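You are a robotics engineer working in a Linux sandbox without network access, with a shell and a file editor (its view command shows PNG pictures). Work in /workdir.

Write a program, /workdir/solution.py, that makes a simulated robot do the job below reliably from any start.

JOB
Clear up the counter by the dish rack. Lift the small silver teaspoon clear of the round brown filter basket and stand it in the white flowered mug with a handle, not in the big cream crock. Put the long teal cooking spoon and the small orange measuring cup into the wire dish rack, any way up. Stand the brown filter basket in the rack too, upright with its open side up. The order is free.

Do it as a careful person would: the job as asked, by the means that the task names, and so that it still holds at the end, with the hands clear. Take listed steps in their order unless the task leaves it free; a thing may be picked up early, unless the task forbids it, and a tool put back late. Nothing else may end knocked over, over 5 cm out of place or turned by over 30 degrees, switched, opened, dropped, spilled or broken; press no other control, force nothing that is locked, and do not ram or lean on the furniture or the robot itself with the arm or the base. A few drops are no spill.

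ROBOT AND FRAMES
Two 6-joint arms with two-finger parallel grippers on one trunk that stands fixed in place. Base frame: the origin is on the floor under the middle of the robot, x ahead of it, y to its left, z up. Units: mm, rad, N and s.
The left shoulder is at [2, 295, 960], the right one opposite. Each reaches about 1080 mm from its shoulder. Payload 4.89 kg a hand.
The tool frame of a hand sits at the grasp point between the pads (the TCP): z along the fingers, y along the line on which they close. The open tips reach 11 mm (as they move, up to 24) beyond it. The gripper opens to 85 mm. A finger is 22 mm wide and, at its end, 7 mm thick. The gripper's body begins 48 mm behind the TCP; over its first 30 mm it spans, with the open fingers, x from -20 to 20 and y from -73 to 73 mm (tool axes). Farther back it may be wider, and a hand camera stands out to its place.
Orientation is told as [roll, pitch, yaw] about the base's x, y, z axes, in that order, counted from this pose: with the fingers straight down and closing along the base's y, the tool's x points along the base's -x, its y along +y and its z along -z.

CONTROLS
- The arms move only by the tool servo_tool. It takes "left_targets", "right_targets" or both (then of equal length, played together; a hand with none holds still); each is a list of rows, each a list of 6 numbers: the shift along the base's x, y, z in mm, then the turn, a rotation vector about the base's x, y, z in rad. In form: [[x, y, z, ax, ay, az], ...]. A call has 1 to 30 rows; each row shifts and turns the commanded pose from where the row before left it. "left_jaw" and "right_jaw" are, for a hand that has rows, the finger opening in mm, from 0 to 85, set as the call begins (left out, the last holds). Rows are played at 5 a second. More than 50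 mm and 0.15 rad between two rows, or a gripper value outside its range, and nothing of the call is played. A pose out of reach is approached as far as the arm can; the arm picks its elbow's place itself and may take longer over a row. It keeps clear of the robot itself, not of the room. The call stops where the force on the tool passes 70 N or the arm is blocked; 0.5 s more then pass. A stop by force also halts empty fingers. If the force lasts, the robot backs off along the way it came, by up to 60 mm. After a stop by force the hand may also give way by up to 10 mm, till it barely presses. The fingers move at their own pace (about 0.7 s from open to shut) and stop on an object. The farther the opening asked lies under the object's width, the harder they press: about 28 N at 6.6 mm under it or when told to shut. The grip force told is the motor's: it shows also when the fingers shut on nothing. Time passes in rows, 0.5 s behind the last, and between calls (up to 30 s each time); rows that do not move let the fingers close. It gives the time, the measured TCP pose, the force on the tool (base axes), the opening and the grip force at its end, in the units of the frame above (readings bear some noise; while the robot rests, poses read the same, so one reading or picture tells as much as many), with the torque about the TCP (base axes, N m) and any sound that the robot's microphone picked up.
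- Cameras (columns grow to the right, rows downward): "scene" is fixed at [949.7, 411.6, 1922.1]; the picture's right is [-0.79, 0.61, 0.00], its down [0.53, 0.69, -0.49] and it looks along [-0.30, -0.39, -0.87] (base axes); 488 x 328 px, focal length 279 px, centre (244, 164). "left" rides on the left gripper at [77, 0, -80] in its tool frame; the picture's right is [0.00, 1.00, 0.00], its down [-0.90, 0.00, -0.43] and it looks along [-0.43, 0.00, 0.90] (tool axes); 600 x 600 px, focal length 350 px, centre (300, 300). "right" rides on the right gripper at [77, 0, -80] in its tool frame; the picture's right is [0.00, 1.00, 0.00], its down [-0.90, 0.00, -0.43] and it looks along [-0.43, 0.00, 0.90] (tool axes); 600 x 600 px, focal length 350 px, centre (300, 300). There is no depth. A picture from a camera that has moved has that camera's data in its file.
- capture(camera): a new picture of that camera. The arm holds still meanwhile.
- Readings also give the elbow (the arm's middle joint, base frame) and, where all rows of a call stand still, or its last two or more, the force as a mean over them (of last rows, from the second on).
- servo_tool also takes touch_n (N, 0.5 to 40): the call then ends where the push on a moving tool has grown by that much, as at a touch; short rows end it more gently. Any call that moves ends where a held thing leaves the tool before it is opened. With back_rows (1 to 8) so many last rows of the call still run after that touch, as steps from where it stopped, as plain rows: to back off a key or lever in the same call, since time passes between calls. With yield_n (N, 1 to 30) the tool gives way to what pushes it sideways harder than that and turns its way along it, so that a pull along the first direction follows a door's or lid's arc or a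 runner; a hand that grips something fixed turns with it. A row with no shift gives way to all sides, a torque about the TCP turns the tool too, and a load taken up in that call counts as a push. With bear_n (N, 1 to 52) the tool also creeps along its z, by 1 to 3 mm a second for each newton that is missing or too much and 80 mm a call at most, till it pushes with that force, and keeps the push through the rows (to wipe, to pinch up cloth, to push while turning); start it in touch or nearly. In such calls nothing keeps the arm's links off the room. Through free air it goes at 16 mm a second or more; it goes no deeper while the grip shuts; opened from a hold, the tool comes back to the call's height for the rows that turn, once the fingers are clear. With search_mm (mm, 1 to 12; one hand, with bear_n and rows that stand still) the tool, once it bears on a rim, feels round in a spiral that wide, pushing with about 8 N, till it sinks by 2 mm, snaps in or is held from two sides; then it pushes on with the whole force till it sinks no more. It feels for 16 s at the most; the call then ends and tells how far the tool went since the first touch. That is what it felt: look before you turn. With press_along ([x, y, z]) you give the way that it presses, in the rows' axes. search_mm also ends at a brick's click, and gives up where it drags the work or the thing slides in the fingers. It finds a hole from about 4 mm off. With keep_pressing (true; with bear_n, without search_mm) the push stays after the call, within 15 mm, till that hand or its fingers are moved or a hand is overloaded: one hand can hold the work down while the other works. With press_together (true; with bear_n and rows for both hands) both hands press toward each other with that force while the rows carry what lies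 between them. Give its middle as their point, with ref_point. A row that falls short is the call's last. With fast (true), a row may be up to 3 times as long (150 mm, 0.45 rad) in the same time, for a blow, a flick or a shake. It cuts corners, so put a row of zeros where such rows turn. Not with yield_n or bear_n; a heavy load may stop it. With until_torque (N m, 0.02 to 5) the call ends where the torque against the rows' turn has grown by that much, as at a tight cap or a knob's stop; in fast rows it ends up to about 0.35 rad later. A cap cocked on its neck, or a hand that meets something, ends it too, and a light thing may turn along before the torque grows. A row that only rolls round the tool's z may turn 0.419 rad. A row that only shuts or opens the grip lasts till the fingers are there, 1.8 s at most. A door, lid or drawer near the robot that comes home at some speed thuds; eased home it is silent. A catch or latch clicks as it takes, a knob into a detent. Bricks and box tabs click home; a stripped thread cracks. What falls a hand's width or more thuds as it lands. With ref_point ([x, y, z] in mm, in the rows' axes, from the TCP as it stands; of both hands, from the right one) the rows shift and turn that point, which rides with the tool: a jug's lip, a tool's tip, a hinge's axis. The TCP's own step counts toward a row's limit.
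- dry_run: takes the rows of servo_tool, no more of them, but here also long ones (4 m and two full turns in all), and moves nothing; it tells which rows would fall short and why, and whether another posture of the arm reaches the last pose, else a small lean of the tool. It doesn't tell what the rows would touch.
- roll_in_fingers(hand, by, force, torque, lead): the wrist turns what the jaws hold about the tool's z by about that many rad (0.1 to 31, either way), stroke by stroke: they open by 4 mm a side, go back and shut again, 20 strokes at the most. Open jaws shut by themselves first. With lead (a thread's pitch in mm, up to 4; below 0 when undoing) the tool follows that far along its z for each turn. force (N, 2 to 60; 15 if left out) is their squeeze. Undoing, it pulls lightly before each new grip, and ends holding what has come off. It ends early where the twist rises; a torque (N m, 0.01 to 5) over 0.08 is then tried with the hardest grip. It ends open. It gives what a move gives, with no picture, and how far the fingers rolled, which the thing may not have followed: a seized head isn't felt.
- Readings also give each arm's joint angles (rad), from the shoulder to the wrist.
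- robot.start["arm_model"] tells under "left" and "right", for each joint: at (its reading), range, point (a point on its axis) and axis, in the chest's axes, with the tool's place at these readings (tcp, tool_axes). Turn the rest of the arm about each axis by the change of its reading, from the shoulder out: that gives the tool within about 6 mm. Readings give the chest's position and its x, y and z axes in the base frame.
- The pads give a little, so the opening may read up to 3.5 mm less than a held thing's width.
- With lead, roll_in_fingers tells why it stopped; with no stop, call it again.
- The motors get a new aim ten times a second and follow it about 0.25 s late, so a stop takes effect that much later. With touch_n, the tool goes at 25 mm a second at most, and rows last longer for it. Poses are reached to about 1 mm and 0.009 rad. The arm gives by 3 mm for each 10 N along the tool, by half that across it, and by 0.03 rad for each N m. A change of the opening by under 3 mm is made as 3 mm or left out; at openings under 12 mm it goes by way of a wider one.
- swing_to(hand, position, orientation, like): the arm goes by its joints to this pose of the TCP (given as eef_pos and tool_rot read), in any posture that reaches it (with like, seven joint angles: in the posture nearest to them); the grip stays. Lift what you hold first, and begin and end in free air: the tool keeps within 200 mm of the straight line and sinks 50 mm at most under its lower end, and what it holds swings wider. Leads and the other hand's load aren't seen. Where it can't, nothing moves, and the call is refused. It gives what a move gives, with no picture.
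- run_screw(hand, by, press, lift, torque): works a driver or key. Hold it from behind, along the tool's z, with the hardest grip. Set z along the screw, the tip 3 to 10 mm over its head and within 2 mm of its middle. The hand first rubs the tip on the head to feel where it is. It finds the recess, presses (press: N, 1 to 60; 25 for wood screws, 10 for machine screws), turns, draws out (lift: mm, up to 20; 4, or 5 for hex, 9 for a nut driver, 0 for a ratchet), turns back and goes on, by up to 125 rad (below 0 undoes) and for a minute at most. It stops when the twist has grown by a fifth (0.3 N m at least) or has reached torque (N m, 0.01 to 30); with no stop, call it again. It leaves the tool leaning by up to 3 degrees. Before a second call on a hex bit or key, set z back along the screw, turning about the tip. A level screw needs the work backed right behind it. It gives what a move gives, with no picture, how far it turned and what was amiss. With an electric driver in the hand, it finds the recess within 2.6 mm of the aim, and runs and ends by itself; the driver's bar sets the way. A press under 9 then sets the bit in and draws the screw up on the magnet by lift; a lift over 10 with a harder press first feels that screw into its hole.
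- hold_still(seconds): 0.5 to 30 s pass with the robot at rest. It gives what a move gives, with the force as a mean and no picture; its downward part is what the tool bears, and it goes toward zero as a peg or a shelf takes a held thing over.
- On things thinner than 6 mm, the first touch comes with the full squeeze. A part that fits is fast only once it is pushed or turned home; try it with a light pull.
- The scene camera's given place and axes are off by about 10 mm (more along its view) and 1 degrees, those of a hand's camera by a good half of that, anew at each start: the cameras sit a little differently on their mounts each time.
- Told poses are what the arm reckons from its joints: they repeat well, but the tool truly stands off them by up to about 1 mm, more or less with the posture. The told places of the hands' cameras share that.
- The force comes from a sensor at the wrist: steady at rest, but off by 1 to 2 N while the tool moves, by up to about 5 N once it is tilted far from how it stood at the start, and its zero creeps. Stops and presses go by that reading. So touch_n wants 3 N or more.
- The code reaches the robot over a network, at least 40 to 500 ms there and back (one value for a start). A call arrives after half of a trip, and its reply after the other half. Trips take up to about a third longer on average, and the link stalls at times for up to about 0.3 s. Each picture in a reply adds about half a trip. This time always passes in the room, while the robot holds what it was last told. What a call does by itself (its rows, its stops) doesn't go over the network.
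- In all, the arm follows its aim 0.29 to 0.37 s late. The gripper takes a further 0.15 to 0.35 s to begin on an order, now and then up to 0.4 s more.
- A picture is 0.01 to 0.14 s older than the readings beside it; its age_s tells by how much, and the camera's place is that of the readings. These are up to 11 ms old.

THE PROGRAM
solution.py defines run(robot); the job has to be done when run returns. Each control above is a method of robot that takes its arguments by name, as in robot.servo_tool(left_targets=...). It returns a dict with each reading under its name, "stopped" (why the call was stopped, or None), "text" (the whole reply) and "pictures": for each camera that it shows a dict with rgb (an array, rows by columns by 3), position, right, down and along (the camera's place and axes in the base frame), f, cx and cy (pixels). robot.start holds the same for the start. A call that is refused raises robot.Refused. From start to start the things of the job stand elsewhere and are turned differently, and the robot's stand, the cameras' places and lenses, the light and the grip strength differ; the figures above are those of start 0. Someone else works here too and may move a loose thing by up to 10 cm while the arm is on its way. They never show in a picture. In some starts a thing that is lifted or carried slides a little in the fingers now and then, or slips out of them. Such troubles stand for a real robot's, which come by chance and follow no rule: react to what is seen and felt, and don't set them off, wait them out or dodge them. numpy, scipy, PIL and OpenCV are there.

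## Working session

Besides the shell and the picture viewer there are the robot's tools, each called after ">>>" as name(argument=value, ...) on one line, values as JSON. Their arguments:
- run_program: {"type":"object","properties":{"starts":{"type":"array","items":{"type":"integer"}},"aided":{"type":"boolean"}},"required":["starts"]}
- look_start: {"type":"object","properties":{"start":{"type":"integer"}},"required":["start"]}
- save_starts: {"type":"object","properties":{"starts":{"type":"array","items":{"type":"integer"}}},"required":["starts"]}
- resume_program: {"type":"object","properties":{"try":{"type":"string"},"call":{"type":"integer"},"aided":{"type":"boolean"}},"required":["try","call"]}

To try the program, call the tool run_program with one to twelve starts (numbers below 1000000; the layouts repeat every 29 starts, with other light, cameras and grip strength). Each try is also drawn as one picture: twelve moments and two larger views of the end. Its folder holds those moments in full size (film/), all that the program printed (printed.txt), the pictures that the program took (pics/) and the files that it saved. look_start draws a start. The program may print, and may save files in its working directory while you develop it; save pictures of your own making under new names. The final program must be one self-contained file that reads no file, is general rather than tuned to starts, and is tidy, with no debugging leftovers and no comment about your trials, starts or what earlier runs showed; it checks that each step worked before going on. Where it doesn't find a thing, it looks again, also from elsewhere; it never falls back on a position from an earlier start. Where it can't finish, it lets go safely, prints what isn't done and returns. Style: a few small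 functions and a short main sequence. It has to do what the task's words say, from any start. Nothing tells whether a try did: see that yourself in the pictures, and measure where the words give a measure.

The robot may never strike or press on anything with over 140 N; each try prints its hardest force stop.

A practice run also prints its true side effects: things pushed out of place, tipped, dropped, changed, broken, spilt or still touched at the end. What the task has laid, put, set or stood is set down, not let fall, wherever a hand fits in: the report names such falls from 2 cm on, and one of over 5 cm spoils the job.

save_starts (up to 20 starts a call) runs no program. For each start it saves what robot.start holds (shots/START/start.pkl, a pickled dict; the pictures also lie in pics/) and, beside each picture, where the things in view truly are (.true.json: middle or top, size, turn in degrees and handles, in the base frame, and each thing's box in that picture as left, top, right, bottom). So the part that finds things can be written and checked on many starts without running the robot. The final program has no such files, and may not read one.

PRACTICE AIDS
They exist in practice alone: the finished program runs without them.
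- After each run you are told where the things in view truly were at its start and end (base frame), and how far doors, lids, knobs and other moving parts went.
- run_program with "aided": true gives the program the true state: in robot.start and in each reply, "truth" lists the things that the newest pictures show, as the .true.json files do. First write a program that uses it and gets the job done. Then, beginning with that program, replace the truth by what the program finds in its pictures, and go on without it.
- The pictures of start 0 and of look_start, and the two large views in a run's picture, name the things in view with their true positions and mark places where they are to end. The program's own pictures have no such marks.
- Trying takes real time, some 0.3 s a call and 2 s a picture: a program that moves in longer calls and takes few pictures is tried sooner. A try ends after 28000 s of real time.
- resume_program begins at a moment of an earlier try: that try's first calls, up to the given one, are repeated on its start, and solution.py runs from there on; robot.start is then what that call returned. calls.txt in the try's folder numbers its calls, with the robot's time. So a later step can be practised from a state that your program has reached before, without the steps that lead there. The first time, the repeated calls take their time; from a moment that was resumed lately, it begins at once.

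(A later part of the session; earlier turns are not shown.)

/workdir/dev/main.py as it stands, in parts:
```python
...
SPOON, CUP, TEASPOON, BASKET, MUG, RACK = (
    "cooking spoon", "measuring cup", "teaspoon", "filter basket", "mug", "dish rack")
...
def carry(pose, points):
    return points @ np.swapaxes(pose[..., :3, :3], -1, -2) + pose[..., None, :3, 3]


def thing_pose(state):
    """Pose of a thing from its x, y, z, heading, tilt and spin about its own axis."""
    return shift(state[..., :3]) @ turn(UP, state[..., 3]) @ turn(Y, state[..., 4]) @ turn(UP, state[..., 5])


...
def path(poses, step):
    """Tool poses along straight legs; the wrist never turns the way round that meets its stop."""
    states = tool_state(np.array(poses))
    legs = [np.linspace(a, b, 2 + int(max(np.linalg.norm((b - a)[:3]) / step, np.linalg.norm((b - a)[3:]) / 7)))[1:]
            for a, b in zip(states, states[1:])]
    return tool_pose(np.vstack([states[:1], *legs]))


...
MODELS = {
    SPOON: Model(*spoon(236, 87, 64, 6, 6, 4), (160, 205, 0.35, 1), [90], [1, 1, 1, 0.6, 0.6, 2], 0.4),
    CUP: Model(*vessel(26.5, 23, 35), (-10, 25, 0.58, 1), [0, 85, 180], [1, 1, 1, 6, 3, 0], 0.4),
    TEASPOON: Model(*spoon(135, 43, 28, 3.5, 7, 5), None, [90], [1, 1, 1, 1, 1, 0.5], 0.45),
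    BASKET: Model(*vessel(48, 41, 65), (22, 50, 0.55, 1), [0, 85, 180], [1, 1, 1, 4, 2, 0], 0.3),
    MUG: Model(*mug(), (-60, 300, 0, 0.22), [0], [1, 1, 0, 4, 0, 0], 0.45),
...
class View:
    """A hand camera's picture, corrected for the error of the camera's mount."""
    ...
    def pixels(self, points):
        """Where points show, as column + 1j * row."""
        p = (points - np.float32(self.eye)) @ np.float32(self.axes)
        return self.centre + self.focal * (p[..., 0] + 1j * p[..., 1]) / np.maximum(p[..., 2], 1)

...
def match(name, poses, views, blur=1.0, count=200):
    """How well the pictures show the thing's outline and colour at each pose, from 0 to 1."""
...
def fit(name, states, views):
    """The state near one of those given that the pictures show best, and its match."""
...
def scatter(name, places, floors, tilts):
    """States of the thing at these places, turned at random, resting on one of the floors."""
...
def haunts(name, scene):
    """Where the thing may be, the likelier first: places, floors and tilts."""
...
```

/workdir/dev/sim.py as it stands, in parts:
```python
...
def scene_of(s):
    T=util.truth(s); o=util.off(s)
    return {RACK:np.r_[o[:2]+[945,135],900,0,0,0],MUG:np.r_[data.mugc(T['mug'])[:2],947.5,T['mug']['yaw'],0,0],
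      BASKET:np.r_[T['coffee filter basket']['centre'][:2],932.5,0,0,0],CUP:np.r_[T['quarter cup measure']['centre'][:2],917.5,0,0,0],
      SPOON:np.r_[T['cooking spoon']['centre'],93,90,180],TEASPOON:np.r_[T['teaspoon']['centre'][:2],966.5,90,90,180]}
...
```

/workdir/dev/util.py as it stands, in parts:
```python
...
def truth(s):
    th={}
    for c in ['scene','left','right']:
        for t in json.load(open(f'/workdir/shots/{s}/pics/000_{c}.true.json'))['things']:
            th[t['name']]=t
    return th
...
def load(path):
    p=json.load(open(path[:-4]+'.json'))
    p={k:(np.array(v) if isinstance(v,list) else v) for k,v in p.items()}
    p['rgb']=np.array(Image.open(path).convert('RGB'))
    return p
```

```bash
cd /workdir && tail -40 runs/010_start0/solution.py; cat runs/010_start0/printed.txt | head -30; sed -n 1,200p runs/009_start0/log.txt | cut -c1-220 | sed -n 30,75p
```

```text
        try: r = f(*a, **k)
        except Trouble as e:
            log(name, "TROUBLE", e); raise
        log(name, show(r, *a, **k), "t", round(time.process_time() - t, 1)); return r
    globals()[name] = g
_SURVEYS = []
def _show_survey(r, *a):
    sc, views = r
    _SURVEYS.append((dict(sc), [(v.eye, v.axes, v.focal, v.centre, v.rgb) for v in views])); pickle.dump(_SURVEYS, open("surveys.pkl", "wb"))
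    return "".join(f"\n     {n} {q} {match(n, thing_pose(q[None]), views)[0]:.2f}" for n, q in sc.items())
_wrap("survey", _show_survey)
_wrap("fit_mount", lambda r, *a: r)
_wrap("find_rack", lambda r, *a: r)
_wrap("plan_grasp", lambda r, h, n, sc: (h.side, n, round(r[1]), tool_state(thing_pose(sc[n]) @ r[0])))
_wrap("plan_place", lambda r, *a: tool_state(r))
_wrap("pick_up", lambda r, h, n, sc, v, g: (r - g)[:3, 3])
_wrap("check_over_mug", lambda r, h, o, sc, g: (sc[MUG], carry(np.linalg.inv(r), np.array([[0, 0, -67.], [0, 0, 67]])).ravel(), carry(np.linalg.inv(g), np.array([[0, 0, -67.], [0, 0, 67]])).ravel()))
_wrap("set_down", lambda r, *a: "")
_match = match
def match(name, poses, views, blur=1.0, count=200):
    r = _match(name, poses, views, blur, count)
    if len(poses) == 1 and _VERB: log("       m", name, len(views), blur, poses[0, :3, 3], poses[0, :3, 2].round(2).tolist(), round(float(r[0]), 2))
    return r
_VERB = True
_run = run
def run(robot):
    _run(_Proxy(robot))

def run(robot):
    r=_Proxy(robot); L=Hand(r,'left'); R=Hand(r,'right')
    def tr():
        T={t['name']:t for t in robot.capture(camera='right')['truth']}; t=T.get('cooking spoon')
        log('truth',t and (t['centre'],t['yaw'],t['tilt'],t['foot_top_z']))
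    R.move(aim(np.array([640,-170,1010.]),np.array([690,90,950.])))
    tr()
    L.move(shift([-5,0,40])@L.pose,step=20); tr()
    for i in range(14):
        L.move(shift([0,0,(-1)**i*20])@L.pose,L.pose,shift([0,0,(-1)**i*10])@L.pose,step=10)
        if i%2: tr()
        if L.width<1: break
Traceback (most recent call last):
  File "solution.py", line 810, in run
    L.move(shift([0,0,(-1)**i*20])@L.pose,L.pose,shift([0,0,(-1)**i*10])@L.pose,step=10)
    ~~~~~~^^^^^^^^^^^^^^^^^^^^^^^^^^^^^^^^^^^^^^^^^^^^^^^^^^^^^^^^^^^^^^^^^^^^^^^^^^^^^^
  File "solution.py", line 549, in move
    raise Trouble(stop)
<run_path>.Trouble: stopped in row 7 (left hand): the held thing left the tool; the commanded pose is now the measured one
       m filter basket 6 1.0 [ 860.4 -143.2  932.4] [-0.04, -0.02, 1.0] 0.49
       m filter basket 6 1.0 [ 859.2 -143.2  933. ] [-0.03, -0.01, 1.0] 0.49
       m measuring cup 6 1.0 [ 660.1 -189.9  918.3] [-0.04, -0.02, 1.0] 0.71
       m measuring cup 6 1.0 [ 660.3 -189.9  918.5] [-0.05, -0.02, 1.0] 0.71
       m cooking spoon 6 1.0 [693.7  95.4 912.2] [-0.05, 1.0, -0.0] 0.68
       m cooking spoon 6 1.0 [693.8  95.3 912.1] [-0.06, 1.0, -0.0] 0.68
       m teaspoon 6 1.0 [ 823.8 -382.5  977. ] [-0.52, 0.04, 0.85] 0.46
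       m teaspoon 6 1.0 [ 823.9 -382.5  977. ] [-0.53, 0.04, 0.85] 0.46
       m dish rack 6 1.0 [946.  130.4 900. ] [0.0, 0.0, 1.0] 0.52
       m mug 6 1.0 [ 809.4 -382.8  947.5] [0.0, 0.0, 1.0] 0.64
       m filter basket 6 1.0 [ 859.2 -143.2  933. ] [-0.03, -0.01, 1.0] 0.49
       m measuring cup 6 1.0 [ 660.3 -189.9  918.5] [-0.05, -0.02, 1.0] 0.71
       m cooking spoon 6 1.0 [693.8  95.3 912.1] [-0.06, 1.0, -0.0] 0.68
       m teaspoon 6 1.0 [ 823.9 -382.5  977. ] [-0.53, 0.04, 0.85] 0.46
survey 
     dish rack [946.  130.4 900.   -0.2   0.    0. ] 0.52
     mug [ 809.4 -382.8  947.5  -45.6    0.   180. ] 0.64
     filter basket [ 859.2 -143.2  933.   197.7    1.8  180. ] 0.49
     measuring cup [ 660.3 -189.9  918.5   25.4   -3.3    0. ] 0.71
     cooking spoon [693.8  95.3 912.1  93.2  90.2 188. ] 0.68
     teaspoon [ 823.9 -382.5  977.   175.9   31.8  -25.6] 0.46 t 13.2
plan_grasp ('left', 'cooking spoon', 36, array([689.3,  86.2, 927.3,  -3.1, -18.3, -87.4])) t 1.5
  41 l 1 {'left_jaw': 21} 77.3 [ 479.4  309.6 1228.9   -0.    -9.9    0.1] F [-0.3, 0.0, 0.3] w 21.3 0.1 
  42 l 15  81.1 [ 688.4   86.3 1074.3   -3.1  -18.4  -87.8] F [-0.1, -0.1, 0.4] w 21.3 0.1 
       m cooking spoon 7 4.0 [693.8  95.3 912.1] [-0.06, 1.0, -0.0] 0.5
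       m cooking spoon 7 1.0 [693.4  95.7 912.2] [-0.05, 1.0, -0.01] 0.67
       m cooking spoon 1 3.0 [693.4  95.7 912.2] [-0.05, 1.0, -0.01] 0.56
  44 l 17 {'touch_n': 7} 87.2 [682.2  87.7 950.4  -3.4 -18.1 -87.2] F [-0.4, -0.2, 0.2] w 21.3 0.0 
  45 l 12 {'touch_n': 4} 90.5 [688.   86.5 932.1  -3.2 -18.3 -87.7] F [-0.5, -0.6, 0.6] w 21.3 0.2 stopped in row 12 (left hand): the force on the tool changed by as much as was asked; the 
  46 l 1 {'left_jaw': 0} 91.8 [687.9  86.6 932.   -3.2 -18.4 -87.7] F [-0.4, -0.3, 0.1] w 11.9 27.8 
  47 l 11  94.8 [ 578.6   85.9 1066.6   -3.   -18.4  -87.2] F [0.0, -0.2, -0.9] w 11.9 27.8 
pick_up [ 3.4 -1.5  0.1] t 0.3
plan_place [898.6 187.3 929.8  23.8 -11.5 -18.1] t 0.4
  48 l 13  97.1 [ 707.8  132.2 1067.6    9.   -15.1  -55.9] F [-0.4, 0.1, -0.1] w 0.0 21.7 stopped in row 7 (left hand): the held thing left the tool; the commanded pose is now the  heard: thud
set_down TROUBLE it slipped out of the fingers
  49 l 2  98.3 [ 707.5  132.3 1097.5    9.1  -15.2  -55.9] F [-0.6, 0.2, -0.4] w 0.0 21.5  heard: thud
  50 l 12  101.4 [ 479.4  309.8 1230.1   -0.2   -9.9   -0.2] F [0.2, -0.2, 0.1] w 0.0 21.0 
  51 l 10  104.2 [ 741.6  242.  1199.7  -22.9  -16.1   -1.4] F [-0.6, 0.1, 0.7] w 0.0 21.6 
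  53 l 5  106.3 [ 776.9  151.9 1187.5   -6.8  -11.5   -0.8] F [0.1, 0.1, 0.3] w 0.0 21.4 
  55 l 6  108.5 [ 698.    46.1 1210.5   13.8  -23.6    1.1] F [-0.5, 0.5, -0.5] w 0.0 21.7 
  57 l 12  111.8 [ 480.5  310.  1229.3    0.2   -9.9    0.2] F [-0.2, 0.0, 0.5] w 0.0 21.7 
  58 r 10  114.6 [ 693.9 -186.5 1203.2  -21.9  -18.1   -1.5] F [-0.3, 0.2, -0.8] w 85.0 0.1 
  60 r 6  116.7 [ 744.  -315.8 1223.5    2.9   -9.    -0.1] F [-0.1, -0.3, 1.6] w 85.0 0.2 
  62 r 6  118.9 [ 709.6 -436.6 1201.2   26.5  -14.7    2.2] F [-0.1, -0.2, 3.4] w 85.0 0.0 
  64 r 10  121.8 [ 480.4 -309.5 1229.6    0.    -9.8    0.1] F [0.1, -0.5, 1.0] w 85.0 0.1 
       m dish rack 6 1.0 [946.1 130.4 900. ] [0.0, 0.0, 1.0] 0.53
```

```bash
cd /workdir && for d in runs/00[3-7]*; do echo "== $d: $(wc -l < $d/calls.txt) calls; left the tool: $(grep -c 'left the tool' $d/calls.txt) / $(grep -c 'left the tool' $d/printed.txt)"; done; head -c 2500 runs/004_start0/printed.txt; echo; head -12 runs/004_start0/calls.txt | cut -c1-250
```

```text
== runs/003_start0: 25 calls; left the tool: 0 / 0
== runs/004_start0: 40 calls; left the tool: 0 / 0
== runs/004_start4: 40 calls; left the tool: 0 / 0
== runs/004_start8: 40 calls; left the tool: 0 / 0
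== runs/004_start9: 40 calls; left the tool: 0 / 0
== runs/005_start0: 27 calls; left the tool: 0 / 0
== runs/006_start0: 59 calls; left the tool: 0 / 0
== runs/007_start1: 35 calls; left the tool: 0 / 0
== runs/007_start10: 35 calls; left the tool: 0 / 0
== runs/007_start12: 35 calls; left the tool: 0 / 0
== runs/007_start2: 36 calls; left the tool: 0 / 0
== runs/007_start3: 35 calls; left the tool: 0 / 0
== runs/007_start4: 35 calls; left the tool: 0 / 0
== runs/007_start6: 36 calls; left the tool: 0 / 0
== runs/007_start9: 37 calls; left the tool: 0 / 0
off [0. 0. 0.]
right want [ 560 -280 1250] got [559.7, -281.1, 1250.1] [0.002, -0.257, 0.002] [-1.0, -0.2, 1.6] 85.0 2.1 []
right want [ 560 -280 1250] got [559.3, -278.9, 1249.9] [-0.005, 0.344, -0.002] [0.1, 0.0, -0.2] 85.0 4.3 []
right want [ 560 -280 1250] got [560.8, -279.9, 1249.7] [0.005, -0.002, 1.223] [-0.7, 0.0, 0.8] 85.0 7.4 []
right want [ 560 -280 1250] got [561.2, -280.1, 1249.4] [-0.005, 0.003, -1.227] [0.1, -0.1, 0.3] 85.0 12.6 []
right want [ 560 -350 1200] got [559.6, -349.2, 1200.3] [0.438, -0.181, 0.002] [-0.5, -0.8, 3.2] 85.0 15.9 []
right want [ 560 -200 1200] got [560.3, -200.3, 1200.5] [-0.438, -0.176, -0.005] [-0.2, 0.4, -1.1] 85.0 18.4 []
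right want [ 720. -280. 1220.] got [719.8, -280.8, 1219.9] [0.0, -0.082, 0.004] [0.0, -1.0, 0.5] 85.0 20.5 []
right want [ 760. -140. 1100.] got [759.5, -139.6, 1100.0] [-0.004, -0.262, 0.002] [-0.6, -0.5, 1.3] 85.0 22.4 []
right want [ 780. -100. 1080.] got [780.0, -99.8, 1079.6] [-0.26, -0.265, 1.044] [-0.6, -1.0, 1.7] 85.0 25.2 []
right want [ 820. -140. 1010.] got [819.5, -140.1, 1010.4] [0.007, -1.044, -0.004] [-0.2, -0.1, 4.1] 85.0 28.2 []
right want [ 500 -350 1200] got [500.8, -349.5, 1199.1] [-0.007, -0.358, 0.009] [-0.5, 0.0, 1.5] 85.0 31.3 []
left want [ 560  200 1250] got [559.3, 200.0, 1249.8] [0.002, -0.26, 0.002] [-0.7, 0.0, 0.2] 85.0 33.3 []
left want [ 560  200 1250] got [560.4, 200.4, 1249.3] [-0.002, 0.347, 0.002] [0.6, 0.3, 0.4] 85.0 35.6 []
left want [ 560  200 1250] got [559.5, 200.3, 1250.7] [-0.002, 0.0, 1.22] [0.0, -0.3, 0.3] 85.0 38.8 []
left want [ 560  200 1250] got [560.4, 199.9, 1250.7] [0.002, 0.002, -1.227] [0.0, 0.2, 0.5] 85.0 43.9 []
left want [ 560  150 1200] got [560.3, 149.9, 1200.1] [0.438, -0.178, 0.003] [0.1, 0.8, -0.9] 85.0 47.3 []
left want [ 560  280 1200] got [560.0, 279.8, 1200.7] [-0.438, -0.175, -0.004] [0.3, -0.6, 0.6] 85.0 49.8 []
left want [ 780.  135. 1230.] got [779.8, 135.7, 1230.1] [0.0, -0.206, 0.0] [-0.7, -0.2, -0.1] 85.0 52.2 []
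left want [ 720.  135. 1080.] got [719.6, 134.6, 1079.6] [0.003, -0.007, 0.0] [-0.1, 0.0, 0.6] 85.0 54.1 []
left want [ 695.  135. 1050.] got [695.0, 134.4, 1050.4] [-0.002, -0.002, -1.569] [0.6, 0.1, 0.9] 85.0 57.9 []

1 2.1 s servo_tool
2 2.2 s capture
3 4.3 s servo_tool
4 4.4 s capture
5 7.4 s servo_tool
6 7.5 s capture
7 12.6 s servo_tool
8 12.7 s capture
9 15.9 s servo_tool
10 16.0 s capture
11 18.4 s servo_tool
12 18.6 s capture
```

```bash
cd /workdir && cat dev/proto.py | head -150; cat dev/sim.py; cat dev/util.py
```

```text
import numpy as np, pickle
from scipy.spatial.transform import Rotation as Rot
UP=np.array([0,0,1.]); DOWN=np.diag([-1.,1,-1])
def unit(v): return np.asarray(v,float)/np.linalg.norm(v)
def frame(q): return (Rot.from_rotvec([q[3],q[4],0])*Rot.from_rotvec([0,0,q[5]])).as_matrix()@DOWN
def pose(p,R):
    ax=np.cross(-UP,R[:,2]); t=ax/np.sinc(np.arccos(np.clip(-R[2,2],-1,1))/np.pi)
    M=Rot.from_rotvec(-t).as_matrix()@R@DOWN
    return np.r_[p,t[:2],np.arctan2(M[1,0],M[0,0])]
def head(a): return np.array([np.cos(np.radians(a)),np.sin(np.radians(a)),0])
def tool(yaw=0,lean=0,toward=None):
    toward=yaw if toward is None else toward
    return (Rot.from_rotvec(np.radians(lean)*np.cross(head(toward),UP))*Rot.from_euler('z',yaw,degrees=True)).as_matrix()@DOWN
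def along(d,alpha,phi,camsign=1):
    d=unit(d); n=np.cross(d,UP); n*=np.sign(n[0]); a,f=np.radians([alpha,phi])
    z=np.cos(a)*(-np.cos(f)*UP+np.sin(f)*n)+np.sin(a)*d; x=camsign*unit(d-z*(d@z))
    return np.c_[x,np.cross(z,x),z]
def sh(q,x=0,y=0,z=0): return q+np.array([x,y,z,0,0,0])
LOG=open('log.txt','w')
class Hand:
    def __init__(s,robot,side): s.r=robot; s.side=side; s.last=robot.start
    @property
    def q(s): return pose(s.last[s.side+'_eef_pos'],Rot.from_euler('xyz',s.last[s.side+'_tool_rot']).as_matrix()@DOWN)
    def note(s,w):
        l=s.last;h=s.side
        print(w,l['clock'],l[h+'_eef_pos'],l[h+'_tool_rot'],'F',l[h+'_contact_force'],'w',l[h+'_width'],l[h+'_gripper_force'],(l['stopped'] or '')[:110],[x for x in l['text'].split('\n') if 'sound' in x or 'heard' in x],file=LOG,flush=True)
    def move(s,*qs,step=30,jaw=None,**k):
        a=s.q; P=[a]
        for b in qs:
            n=max(1,int(np.ceil(max(np.linalg.norm((b-a)[:3])/step,np.linalg.norm((b-a)[3:])/0.11))))
            P+=list(np.linspace(a,b,n+1)[1:]); a=b
        rows=[[*map(float,(b-a)[:3]),*map(float,Rot.from_matrix(frame(b)@frame(a).T).as_rotvec())] for a,b in zip(P,P[1:])]
        if jaw is not None: k[s.side+'_jaw']=jaw
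        while rows:
            s.last=s.r.servo_tool(**{s.side+'_targets':rows[:30]},**k); rows=rows[30:]; s.note('move')
            if s.last['stopped']: break
    def grip(s,w):
        s.last=s.r.servo_tool(**{s.side+'_targets':[[0]*6],s.side+'_jaw':w}); s.note('grip %g'%w)
    def cap(s): pass
def run(robot):
    T={t['name']:t for t in robot.start['truth']}
    o=np.array(T['dish rack']['top'])-np.array([905,135,911.])
    L,R=Hand(robot,'left'),Hand(robot,'right')
    # teal
    A=along([.052,-1,0],18,17,-1); g=pose(np.array([695.5,90,911.])+o-20*A[:,2],A)
    L.move(sh(g,-30,0,120),sh(g,0,0,25),jaw=24); L.cap()
    L.move(sh(g,0,0,-8),step=2,touch_n=4); L.grip(0); L.cap()
    B=Rot.from_euler('z',87,degrees=True).as_matrix()@A; p=pose(np.array([905,215,918.])+o-20*B[:,2],B)
    L.move(sh(g,0,0,15),sh(g,-8,0,135)); L.cap(); L.move(sh(p,0,0,130),sh(p,0,0,20)); L.cap()
    L.move(sh(p,0,0,-10),step=2,touch_n=4); L.grip(26); L.move(sh(p,0,0,30),sh(p,0,0,140)); L.cap(); L.move(pose([550,300,1150],tool(0,10)))
    # cup
    c=np.array(T['quarter cup measure']['centre']); g=pose([c[0],c[1],936],tool(0,25))
    R.move(sh(g,0,0,140),sh(g,0,0,50),jaw=78); R.cap(); R.move(g); R.grip(0); R.cap()
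    p=pose(np.array([878,130,948.])+o,tool(30,40))
    R.move(sh(g,0,0,150),sh(p,0,0,140),sh(p,0,0,25)); R.cap(); R.move(sh(p,0,0,-10),step=2,touch_n=4); R.grip(70)
    R.move(sh(p,0,0,30),sh(p,0,0,140)); R.cap()
    # teaspoon
    A=along([0,-1,0],12,22); x=np.array([860,-78.5,966.5])+o; g=pose(x-12*A[:,2],A)
    R.move(sh(g,-60,0,120),sh(g,-15,0,40),jaw=30); R.cap(); R.move(g,step=4,touch_n=5); R.cap(); R.grip(0); R.cap()
    R.move(sh(g,0,0,30),sh(g,-70,0,120)); R.cap()
    m=T['mug']; mc=(np.array(m['centre'])-19.5*head(m['yaw']))
    B=tool(0,70); d=B@(A.T@[0,-1,0]); tp=np.array([mc[0]-8,mc[1],909]); p=pose(tp-130*d-12*B[:,2],B)
    R.move(sh(p,-50,0,105)); R.cap(); R.move(sh(p,0,0,100),sh(p,0,0,20)); R.cap(); R.move(sh(p,0,0,-8),step=2,touch_n=3.5); R.cap(); R.grip(35); R.cap()
    R.move(sh(p,-40,0,25),sh(p,-80,0,100)); R.cap()
    # basket
    A=tool(0,28); g=pose(np.array([860,-94.5,967.])+o,A)
    R.move(sh(g,-60,0,120),sh(g,0,0,45),jaw=32); R.cap(); R.move(g,step=5,touch_n=6); R.grip(0); R.cap()
    p=pose(np.array([817,120,979.])+o,A)
    R.move(sh(g,0,0,20),sh(g,-40,0,125)); R.cap(); R.move(sh(p,0,0,115),sh(p,0,0,20)); R.move(sh(p,0,0,-10),step=2,touch_n=4); R.grip(30); R.cap()
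    R.move(sh(p,0,0,120)); R.move(pose(np.array([700,-250,1200])+o,tool(0,10)));R.cap()
    L.move(pose(np.array([760,150,1200])+o,tool(0,15))); L.cap()
"kinematic dry test of the planner over layouts"
import sys,time; sys.path.insert(0,'/workdir/dev')
import util, data, main
from main import *
np.set_printoptions(precision=0,suppress=True,linewidth=220)
def scene_of(s):
    T=util.truth(s); o=util.off(s)
    return {RACK:np.r_[o[:2]+[945,135],900,0,0,0],MUG:np.r_[data.mugc(T['mug'])[:2],947.5,T['mug']['yaw'],0,0],
      BASKET:np.r_[T['coffee filter basket']['centre'][:2],932.5,0,0,0],CUP:np.r_[T['quarter cup measure']['centre'][:2],917.5,0,0,0],
      SPOON:np.r_[T['cooking spoon']['centre'],93,90,180],TEASPOON:np.r_[T['teaspoon']['centre'][:2],966.5,90,90,180]}
class Rb: 
    def __init__(s,n): s.start=util.start(n)
def worst(h,room,route,jaw,load=None): return room.strain(h,path(route,12)[1:],jaw,load).max()
if __name__=='__main__':
  for s in map(int,sys.argv[1:]):
    sc=scene_of(s); rb=Rb(s); H=[Hand(rb,'left'),Hand(rb,'right')]; o=np.r_[util.off(s),0,0,0]
    out=[]
    for h in H:
        eyes,t=(np.add(p,sc[RACK][:3]) for p in SURVEY[h.side]); out+=[Room(sc).strain(h,aim(e,t),85) for e in eyes]
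    print(s,o[:2],'survey',np.array(out))
    for n in JOB:
        t=time.time()
        try:
            h=H[n!=SPOON]; g,c=plan_grasp(h,n,sc); P=thing_pose(sc[n])@g; G=plan_place(h,n,sc,g); j=GRIPS[n].jaw; L=load_of(n,g); full,rest=Room(sc),Room(sc,n)
            print('  ',n[:8],round(c),tool_state(P)-o,tool_state(G)-o,np.array([full.strain(h,P,j),rest.strain(h,G,j,L)]),end=' ')
            r1=way_out(h,full,P,j,axial=True); r2=way_out(h,rest,P,GRIPS[n].widths[1],L); r3=way_out(h,rest,G,j,L)
            print(np.array([worst(h,full,r1,j),worst(h,rest,r2,GRIPS[n].widths[1],L),worst(h,rest,r3,j,L),worst(h,rest,[r2[-1],r3[-1]],j,L)]),round(time.time()-t,1))
            Q=G@np.linalg.inv(g); sc[n]=np.r_[Q[:3,3],Rotation.from_matrix(Q[:3,:3]).as_euler('ZYZ',degrees=True)]
        except Trouble as e: print('TROUBLE',n,e)
import json,pickle,numpy as np
from PIL import Image
def truth(s):
    th={}
    for c in ['scene','left','right']:
        for t in json.load(open(f'/workdir/shots/{s}/pics/000_{c}.true.json'))['things']:
            th[t['name']]=t
    return th
def off(s):
    return np.array(truth(s)['dish rack']['top'])-np.array([905,135,911.])
def start(s): return pickle.load(open(f'/workdir/shots/{s}/start.pkl','rb'))
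def ray(p,u,v):
    d=np.array(p['along'])+np.array(p['right'])*(u-p['cx'])/p['f']+np.array(p['down'])*(v-p['cy'])/p['f']
    return np.array(p['position'],float),d/np.linalg.norm(d)
def proj(p,X):
    d=np.asarray(X,float)-np.array(p['position']); z=d@np.array(p['along'])
    return np.stack([p['cx']+p['f']*(d@np.array(p['right']))/z,p['cy']+p['f']*(d@np.array(p['down']))/z],-1)
def tri(rays):
    A=np.zeros((3,3));b=np.zeros(3)
    for o,d in rays:
        M=np.eye(3)-np.outer(d,d);A+=M;b+=M@o
    X=np.linalg.solve(A,b)
    return X,[round(float(np.linalg.norm((np.eye(3)-np.outer(d,d))@(X-o))),1) for o,d in rays]
def tris(obs):
    R=[]
    for s,c,u,v in obs:
        o,d=ray(start(s)['pictures'][c],u,v);R.append((o-off(s),d))
    return tri(R)
def load(path):
    p=json.load(open(path[:-4]+'.json'))
    p={k:(np.array(v) if isinstance(v,list) else v) for k,v in p.items()}
    p['rgb']=np.array(Image.open(path).convert('RGB'))
    return p
```

```bash
cd /workdir && grep -v '^       m ' runs/009_start9/log.txt | cut -c1-200 | grep -v -E '^  [0-9]+ [lr] [0-9]+  [0-9.]+ \[.*F.*w [0-9.]+ [0-9.]+ $' | head -120
```

```text
fit_mount (array([-6.5, -0.9,  0.9,  0.2, -0.3,  0. ]), np.int64(3066)) t 4.5
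find_rack [994.4  85.6 900.    0.5   0.    0. ] t 6.1
fit_mount (array([  3.6,   0.4, -13.9,   0.2,  -0. ,   0.3]), np.int64(1781)) t 1.7
survey 
     dish rack [995.2  85.3 900.    1.4   0.    0. ] 0.53
     mug [ 898.7 -432.1  947.5  -70.8    0.   180. ] 0.56
     filter basket [ 910.4 -191.   933.9  169.1    1.4    0. ] 0.51
     measuring cup [ 720.1 -271.4  919.1  -45.4    1.5    0. ] 0.73
     cooking spoon [745.4  45.9 912.2  93.4  90.4 189. ] 0.66
     teaspoon [ 929.8 -219.5  944.1  -67.5  114.3  133.9] 0.48 t 14.4
plan_grasp ('left', 'cooking spoon', 43, array([740.9,  35.6, 927.4,   1.2, -18.6,  93.6])) t 1.6
  41 l 1 {'left_jaw': 21} 93.3 [ 480.2  309.5 1229.8    0.1  -10.    -0.1] F [-0.1, -0.3, -0.7] w 20.9 0.0 
  44 l 17 {'touch_n': 7} 104.4 [733.4  35.1 950.6   1.2 -18.9  93.7] F [0.1, 0.0, 0.4] w 20.9 0.1 
  45 l 12 {'touch_n': 4} 107.9 [740.1  35.5 931.2   1.3 -18.6  93.4] F [0.8, 0.2, 1.1] w 20.9 0.1 stopped in row 12 (left hand): the force on the tool changed by as much as was asked; the 
  46 l 1 {'left_jaw': 0} 109.6 [740.   35.5 931.2   1.3 -18.6  93.4] F [0.1, 0.4, 0.4] w 12.0 43.2 
pick_up [ 2.5 -1.1 -0.2] t 0.3
plan_place [943.2 122.4 928.7 -22.5 -16.1  34.1] t 0.5
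  49 l 16 {'touch_n': 7} 122.4 [942.8 122.8 951.2 -22.4 -16.3  34.2] F [-0.1, 0.9, -0.5] w 12.0 42.9 
  50 l 18 {'touch_n': 4} 125.3 [943.2 123.2 937.7 -22.7 -16.2  34.2] F [-0.1, 0.6, 0.3] w 12.0 43.2 stopped in row 10 (left hand): the force on the tool changed by as much as was asked; the 
  51 l 1 {'left_jaw': 21} 127.0 [943.3 122.9 938.8 -22.7 -16.2  34.2] F [-0.2, 0.4, 2.8] w 20.4 0.0 
set_down  t 0.1
survey 
     dish rack [995.3  86.  900.    0.9   0.    0. ] 0.53
     mug [ 898.6 -431.9  947.5  109.2    0.     0. ] 0.55
     filter basket [ 910.5 -191.   933.8 -191.     1.3    0. ] 0.51
     measuring cup [ 720.  -271.3  918.9  -28.9    0.7    0. ] 0.74
     cooking spoon [960.6 117.7 919.3  34.4  90.9 192.2] 0.62
     teaspoon [ 891.8 -202.9  985.6   63.4  120.1  223.6] 0.48 t 14.5
plan_grasp ('right', 'measuring cup', 20, array([ 714.5, -265.4,  929. ,  -28.4,  -26.4,  -46.7])) t 2.2
  69 r 1 {'right_jaw': 76} 179.6 [ 479.1 -310.2 1230.1    0.2   -9.9    0. ] F [0.0, 0.5, 0.3] w 76.4 0.0 
  72 r 16 {'touch_n': 7} 189.5 [ 705.9 -254.8  947.4  -28.4  -26.2  -46.6] F [0.6, 1.5, 0.5] w 76.4 0.1 
  73 r 12 {'touch_n': 4} 192.9 [ 715.5 -264.9  929.7  -28.2  -26.5  -46.8] F [0.6, 1.7, 0.5] w 76.4 0.0 
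  74 r 1 {'right_jaw': 0} 195.5 [ 715.4 -264.9  930.   -28.2  -26.5  -46.8] F [1.0, 1.7, 3.2] w 52.8 42.8 
pick_up [0.3 0.4 0.4] t 0.3
plan_place [959.3  44.6 939.9  13.9 -36.8  20.3] t 0.8
  77 r 16 {'touch_n': 7} 209.1 [960.   44.9 962.6  13.8 -37.   20.3] F [-0.5, 2.0, 0.1] w 52.8 42.7 
  78 r 18 {'touch_n': 4} 212.8 [960.3  45.1 941.9  13.9 -36.9  20.3] F [-1.7, 2.0, 0.7] w 52.8 43.4 stopped in row 14 (right hand): the force on the tool changed by as much as was asked; the
  79 r 1 {'right_jaw': 76} 214.7 [960.3  45.1 942.   13.9 -36.9  20.3] F [-1.7, 1.8, 0.0] w 76.4 0.1 
set_down  t 0.1
survey 
     dish rack [994.2  84.4 900.    0.3   0.    0. ] 0.52
     mug [ 898.8 -431.9  947.5  -70.7    0.   180. ] 0.55
     filter basket [ 910.  -191.   934.4  111.3    0.1    0. ] 0.51
     measuring cup [967.1  44.6 930.6 -67.9  -0.4 180. ] 0.61
     cooking spoon [960.9 117.8 919.5  34.4  90.9 192.4] 0.62
     teaspoon [ 893.  -201.6  991.4 -113.5   63.2  -44.5] 0.48 t 15.4
plan_grasp ('right', 'teaspoon', 13, array([ 864.6, -263.2, 1027.4,   49.1,  -29.4,  -71.7])) t 3.5
  96 r 1 {'right_jaw': 26} 268.6 [ 480.2 -309.9 1229.5   -0.1  -10.2   -0.1] F [1.0, 0.5, 0.5] w 26.0 0.0 
  99 r 6 {'touch_n': 7} 276.2 [ 855.  -278.8 1040.8   49.3  -29.2  -71.7] F [-2.2, 1.4, 0.2] w 26.0 0.1 
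  100 r 11 {'touch_n': 4} 279.4 [ 864.  -263.4 1028.4   49.4  -29.2  -71.7] F [-1.9, 1.2, -0.3] w 26.0 0.0 
  101 r 1 {'right_jaw': 0} 281.1 [ 863.9 -263.5 1028.4   49.1  -29.6  -72.1] F [-2.3, 1.4, -0.5] w 0.0 34.1 
  102 r 1 {'right_jaw': 26} 282.7 [ 863.9 -263.5 1028.3   49.1  -29.6  -72.1] F [-2.2, 1.7, -0.3] w 26.0 0.1 
pick_up TROUBLE the fingers did not get hold of it
survey 
     dish rack [994.4  85.3 900.    0.7   0.    0. ] 0.51
     mug [ 898.6 -431.7  947.5  109.3    0.     0. ] 0.57
     filter basket [ 910.5 -191.1  933.8  125.9    0.6    0. ] 0.51
     measuring cup [ 967.    44.7  930.6 -160.9    0.1  180. ] 0.60
     cooking spoon [960.9 117.6 919.1  34.3  91.  192.6] 0.62
     teaspoon [ 895.6 -200.2  988.6 -113.4   62.9  -44.1] 0.49 t 15.9
plan_grasp ('right', 'teaspoon', 13, array([ 868.1, -262.9, 1023.9,   55.8,  -26.1,  -68.3])) t 3.7
  119 r 1 {'right_jaw': 26} 335.0 [ 480.3 -309.9 1230.     0.    -9.8   -0. ] F [0.5, -0.2, 0.0] w 26.0 0.1 
  122 r 7 {'touch_n': 7} 342.8 [ 857.4 -281.8 1038.6   55.6  -26.5  -68.5] F [-1.9, 0.9, -0.5] w 26.0 0.1 
  123 r 12 {'touch_n': 4} 346.2 [ 866.8 -264.  1027.5   55.9  -26.2  -68.7] F [-2.2, 1.3, -0.7] w 26.0 0.1 
  124 r 1 {'right_jaw': 0} 348.0 [ 866.8 -263.9 1027.5   55.9  -26.2  -68.7] F [-2.2, 1.6, -0.9] w 0.0 35.2 
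  125 r 1 {'right_jaw': 26} 349.9 [ 866.8 -263.9 1027.4   55.9  -26.2  -68.7] F [-2.1, 1.3, -0.7] w 26.0 0.1 
pick_up TROUBLE the fingers did not get hold of it
survey 
     dish rack [994.3  82.2 900.    0.1   0.    0. ] 0.53
     mug [ 898.6 -432.   947.5  -70.9    0.   180. ] 0.56
     filter basket [ 910.7 -191.1  933.6  -11.    -1.2  180. ] 0.51
     measuring cup [ 967.1   44.6  930.3 -166.1   -0.2  180. ] 0.60
     cooking spoon [960.9 117.5 919.1  34.3  91.  192.9] 0.62
     teaspoon [ 939.  -224.5  940.5  -70.3  118.   -46.5] 0.51 t 15.3
plan_grasp ('right', 'teaspoon', 44, array([ 949.7, -279.2,  922.1,   10.5,  -34.9,  -88.6])) t 4.4
pick_up TROUBLE there is no free way
survey 
     dish rack [994.7  84.  900.    0.2   0.    0. ] 0.52
     mug [ 898.5 -432.3  947.5  109.1    0.     0. ] 0.55
     filter basket [ 910.7 -190.9  933.8  -10.3   -1.5    0. ] 0.51
     measuring cup [967.2  44.6 930.3 237.4  -0.2 180. ] 0.61
     cooking spoon [960.9 117.6 919.2  34.3  90.9 193.1] 0.62
     teaspoon [ 893.7 -205.2  983.1   66.4  117.5  223.5] 0.48 t 15.4
plan_grasp ('right', 'teaspoon', 190, array([ 905.9, -150.5,  963. ,  -16.2,  -47.4,   90.3])) t 4.7
plan_grasp ('left', 'teaspoon', 4824, array([ 915.4, -142.3,  961.8,  -56.2,   -3.3,   67.3])) t 4.1
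survey 
     dish rack [994.3  83.3 900.    0.3   0.    0. ] 0.53
     mug [ 898.9 -431.8  947.5  109.5    0.     0. ] 0.56
     filter basket [ 910.5 -191.2  933.9  169.4    1.1    0. ] 0.51
     measuring cup [967.2  44.5 930.5 194.4   0.  180. ] 0.60
     cooking spoon [960.6 117.6 920.   34.3  90.9 192.4] 0.62
     teaspoon [ 977.4 -439.2  949.1  178.6   40.9   -3.5] 0.48 t 12.7
plan_grasp ('right', 'teaspoon', 154, array([ 925.3, -437.6, 1005.6,   -2.5,  -50.8,   -7.8])) t 3.2
pick_up TROUBLE there is no free way
survey 
     dish rack [994.4  83.9 900.    0.2   0.    0. ] 0.53
     mug [ 898.9 -431.8  947.5  -70.6    0.   180. ] 0.56
     filter basket [ 910.5 -190.7  933.7  -11.8   -1.5  180. ] 0.50
     measuring cup [967.   44.5 930.5  14.3   0.1   0. ] 0.61
     cooking spoon [960.5 117.5 919.7  34.4  91.  192.5] 0.62
     teaspoon [ 894.1 -204.   983.    66.5  117.1  223.7] 0.47 t 15.3
plan_grasp ('right', 'filter basket', 139, array([ 867.7, -208. ,  965.2,  -50.2,  -21.7,  -68.1])) t 2.7
pick_up TROUBLE there is no free way
survey 
     dish rack [994.5  84.5 900.    0.3   0.    0. ] 0.51
     mug [ 899.  -431.9  947.5  109.4    0.     0. ] 0.56
     filter basket [ 910.5 -191.3  934.   -22.5   -0.7    0. ] 0.51
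     measuring cup [ 967.1   44.6  930.6 -239.6    0.5  180. ] 0.61
     cooking spoon [961.  117.6 919.4  34.3  91.  193.2] 0.61
     teaspoon [ 975.2 -441.7  951.5  181.7   41.9  -10.8] 0.45 t 13.9
plan_grasp ('right', 'filter basket', 22, array([ 890.4, -150.2,  966. ,   10.5,  -22.9,   25.8])) t 2.8
  198 r 1 {'right_jaw': 30} 580.8 [ 479.3 -310.8 1229.8    0.2  -10.    -0.2] F [0.6, 1.0, 0.2] w 30.0 0.0 
  201 r 12 {'touch_n': 7} 590.5 [ 882.5 -153.   988.1   10.2  -23.1   26. ] F [-0.7, 0.9, 1.3] w 30.0 0.3 
  202 r 12 {'touch_n': 4} 592.3 [ 883.6 -152.9  986.4   10.1  -23.1   25.9] F [-1.7, 1.1, 1.7] w 30.0 0.2 stopped in row 5 (right hand): the force on the tool changed by as much as was asked; the 
  203 r 1 {'right_jaw': 30} 593.5 [ 883.6 -152.9  986.5   10.1  -23.1   25.9] F [-1.2, 1.1, 1.1] w 30.0 0.1 
pick_up TROUBLE the fingers did not get hold of it
survey 
     dish rack [994.2  82.2 900.   -0.1   0.    0. ] 0.53
     mug [ 898.7 -431.7  947.5  109.3    0.     0. ] 0.56
     filter basket [ 910.2 -191.   934.2  -11.3   -1.3  180. ] 0.51
```

```bash
cd /workdir && cat > dev/sv.py <<'EOF'
"helpers for saved surveys"
import sys,pickle; sys.path.insert(0,'/workdir/dev')
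import main; from main import *
np.set_printoptions(precision=1,suppress=True,linewidth=200)
def mkview(t):
    v=View.__new__(View); v.eye,v.axes,v.focal,v.centre,v.rgb=t; v.layers={}
    if isinstance(v.rgb,bytes): v.rgb=cv2.imdecode(np.frombuffer(v.rgb,np.uint8),1)
    return v
def surveys(d):
    return [(sc,[mkview(t) for t in vs]) for sc,vs in pickle.load(open(f'/workdir/runs/{d}/surveys.pkl','rb'))]
def crop(v,p,r=70,k=3,things=()):
    c=v.pixels(np.float32(p)); im=cv2.resize(v.rgb,None,fx=k,fy=k,interpolation=cv2.INTER_CUBIC)
    for n,st in things:
        for q in v.pixels(carry(thing_pose(st),MODELS[n].outline[:,0])): cv2.circle(im,(int((q.real+.5)*k),int((q.imag+.5)*k)),1,(255,0,255),-1)
    return cv2.getRectSubPix(im,(2*r*k,2*r*k),(float(c.real*k),float(c.imag*k)))[::-1,::-1]
def save(name,ims,cols):
    h,w=ims[0].shape[:2]; ims=list(ims)+[np.zeros_like(ims[0])]*(-len(ims)%cols)
    cv2.imwrite(name,np.vstack([np.hstack(ims[i:i+cols]) for i in range(0,len(ims),cols)])[...,::-1])
EOF
python3 - <<'EOF'
import sys; sys.path.insert(0,'/workdir/dev')
from sv import *
ims=[]
for d in ['009_start0','009_start9']:
    S=surveys(d); sc,V=S[0]
    pickle.dump([(s,[(v.eye,v.axes,v.focal,v.centre,v.rgb) for v in vs]) for s,vs in (S[0],S[2],S[-1])],open(f'runs/{d}/surveys.pkl','wb'))
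    for v in V[2:6]: ims.append(crop(v,sc[BASKET][:3]+[0,0,25],65,3))
save('/tmp/a.png',ims,4)
EOF
ls -la runs/009_start*/surveys.pkl; df -h /workdir | tail -1
```

```text
-rw-r--r-- 1 agent agent 18638814 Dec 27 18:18 runs/009_start0/surveys.pkl
-rw-r--r-- 1 agent agent 14911442 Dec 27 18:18 runs/009_start9/surveys.pkl
/dev/vda        252G  2.1G   80G   3% /
```

View /tmp/a.png

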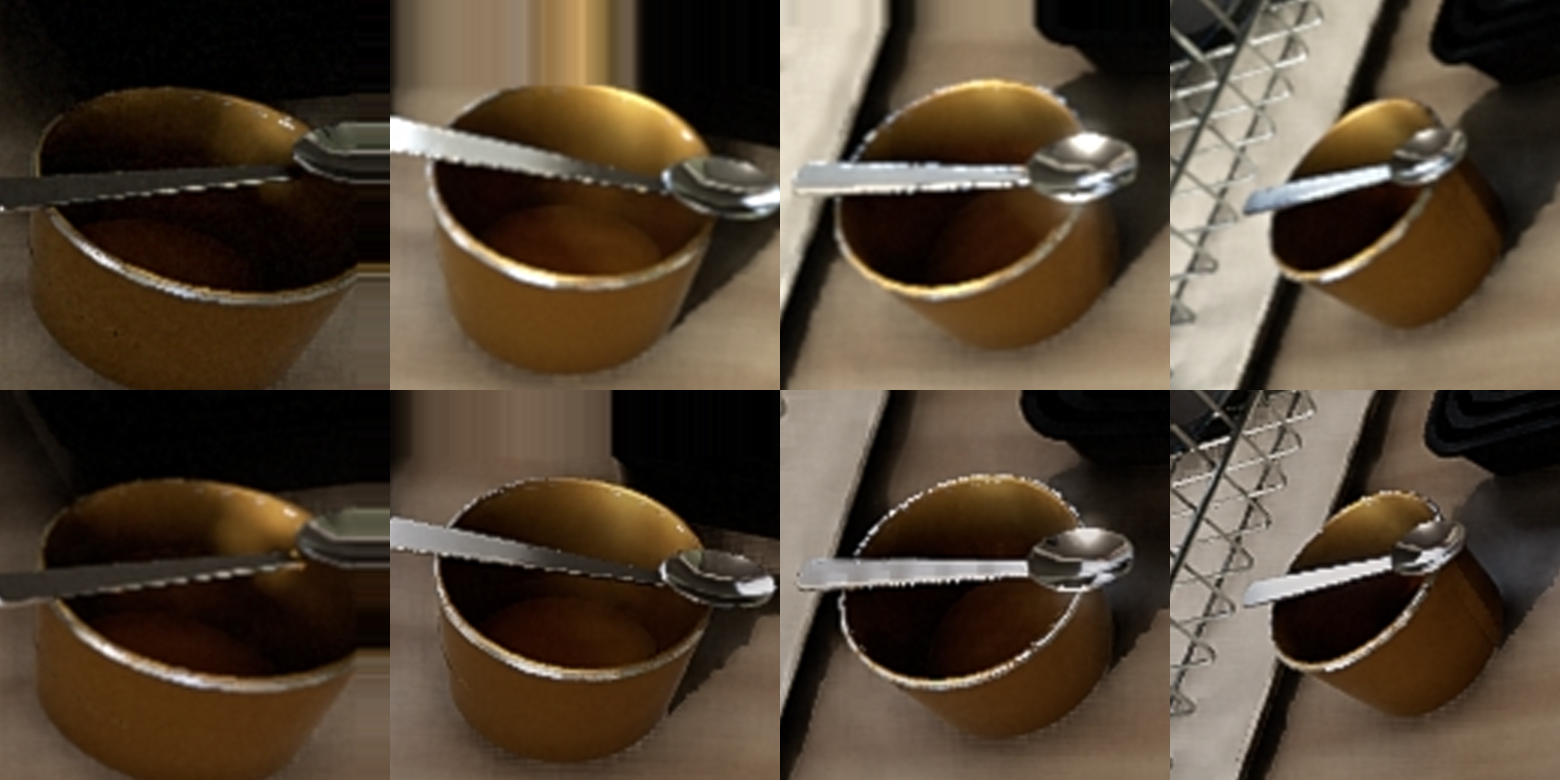

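```bash
cd /workdir && cat > /tmp/t1.py <<'EOF'
import sys,time; sys.path.insert(0,'/workdir/dev')
from sv import *
import sim
for d,s in [('009_start0',0),('009_start9',9)]:
    sc,V=surveys(d)[0]; T=sim.scene_of(s)[TEASPOON]
    for spin in (0,180):
        t=T.copy(); t[5]=spin
        st,m=fit(TEASPOON,t[None],V); print(s,spin,t,match(TEASPOON,thing_pose(t[None]),V),st,round(m,2))
    for k,(pl,fl,ti) in enumerate(haunts(TEASPOON,sc)):
        t0=time.time(); st,m=fit(TEASPOON,scatter(TEASPOON,pl,fl,ti),V); print('  ',k,st,round(m,2),round(time.time()-t0,1))
EOF
python3 /tmp/t1.py
```

```text
0 0 [ 860. -141.  966.   90.   90.    0.] [0.] [ 859. -145.  973.   90.   95.    8.] 0.35
0 180 [ 860. -141.  966.   90.   90.  180.] [0.] [ 859. -145.  969.   90.   90.  178.] 0.43
   0 [ 824. -383.  977. -184.   32.  -26.] 0.46 0.9
   1 [ 842. -157.  984.   68.  117.  224.] 0.48 0.8
   2 [ 863. -153.  998. -177.   46.  173.] 0.44 0.8
   3 [ 647. -431.  894.  -89.   94.   96.] 0.78 4.0
   4 [1050.  171.  916. -106.   79.  -37.] 0.59 2.7
9 0 [ 910. -191.  966.   90.   90.    0.] [0.] [ 919. -206.  962.   90.   87.   47.] 0.41
9 180 [ 910. -191.  966.   90.   90.  180.] [0.] [ 910. -192.  969.   90.   91.  176.] 0.43
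   0 [ 860. -419. 1001. -186.   30.  177.] 0.4 0.8
   1 [ 902. -199.  983.   60.  118.  219.] 0.44 0.8
   2 [ 875. -175.  952.  128.   44.  200.] 0.41 0.8
   3 [ 698. -562.  897.   90.   86.  264.] 0.66 4.2
   4 [1106.   81.  914.  125.   70.   30.] 0.64 2.7
```

```bash
cd /workdir && cat > /tmp/t1.py <<'EOF'
import sys,time; sys.path.insert(0,'/workdir/dev')
from sv import *
import sim,util
ims=[]
for d,s in [('009_start0',0),('009_start9',9)]:
    sc,V=surveys(d)[0]; T=sim.scene_of(s)[TEASPOON]; print(util.truth(s)['teaspoon'])
    st,m=fit(TEASPOON,T[None],V); print(st,m,[round(float(match(TEASPOON,thing_pose(st[None]),[v])[0]),2) for v in V])
    for v in V[3:6]: ims.append(crop(v,sc[BASKET][:3]+[0,0,35],65,4,[(TEASPOON,st)]))
save('/tmp/a.png',ims,3)
EOF
python3 /tmp/t1.py; grep -n -i -A6 'tea' dev/vis.py | head -40
```

```text
{'name': 'teaspoon', 'centre': [860.0, -141.0, 969.0], 'size': [28.0, 135.0, 8.0], 'yaw': 180.0, 'tilt': 0, 'foot_top_z': [965.0, 973.0], 'box': [266, 491, 341, 503]}
[ 860. -145.  969.   90.   91.  174.] 0.42886186 [0.33, 0.37, 0.26, 0.49, 0.58, 0.49]
{'name': 'teaspoon', 'centre': [910.0, -191.0, 969.0], 'size': [28.0, 135.0, 8.0], 'yaw': 180.0, 'tilt': 0, 'foot_top_z': [965.0, 973.0], 'box': [262, 503, 332, 514]}
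[ 910. -192.  969.   90.   91.  178.] 0.4282689 [0.37, 0.39, 0.29, 0.51, 0.5, 0.47]
102:    "teaspoon": thing(spoon(135, 43, 28, 3.5, 7, 5)),
103-    "filter basket": thing(vessel(47.5, 39, 65), (22, 50), (0.55, 1)),
104-    "mug": thing(mug(), (-60, 300), (0, 0.2)),
105-    "dish rack": thing(rack()),
106-}
107-
108-
```

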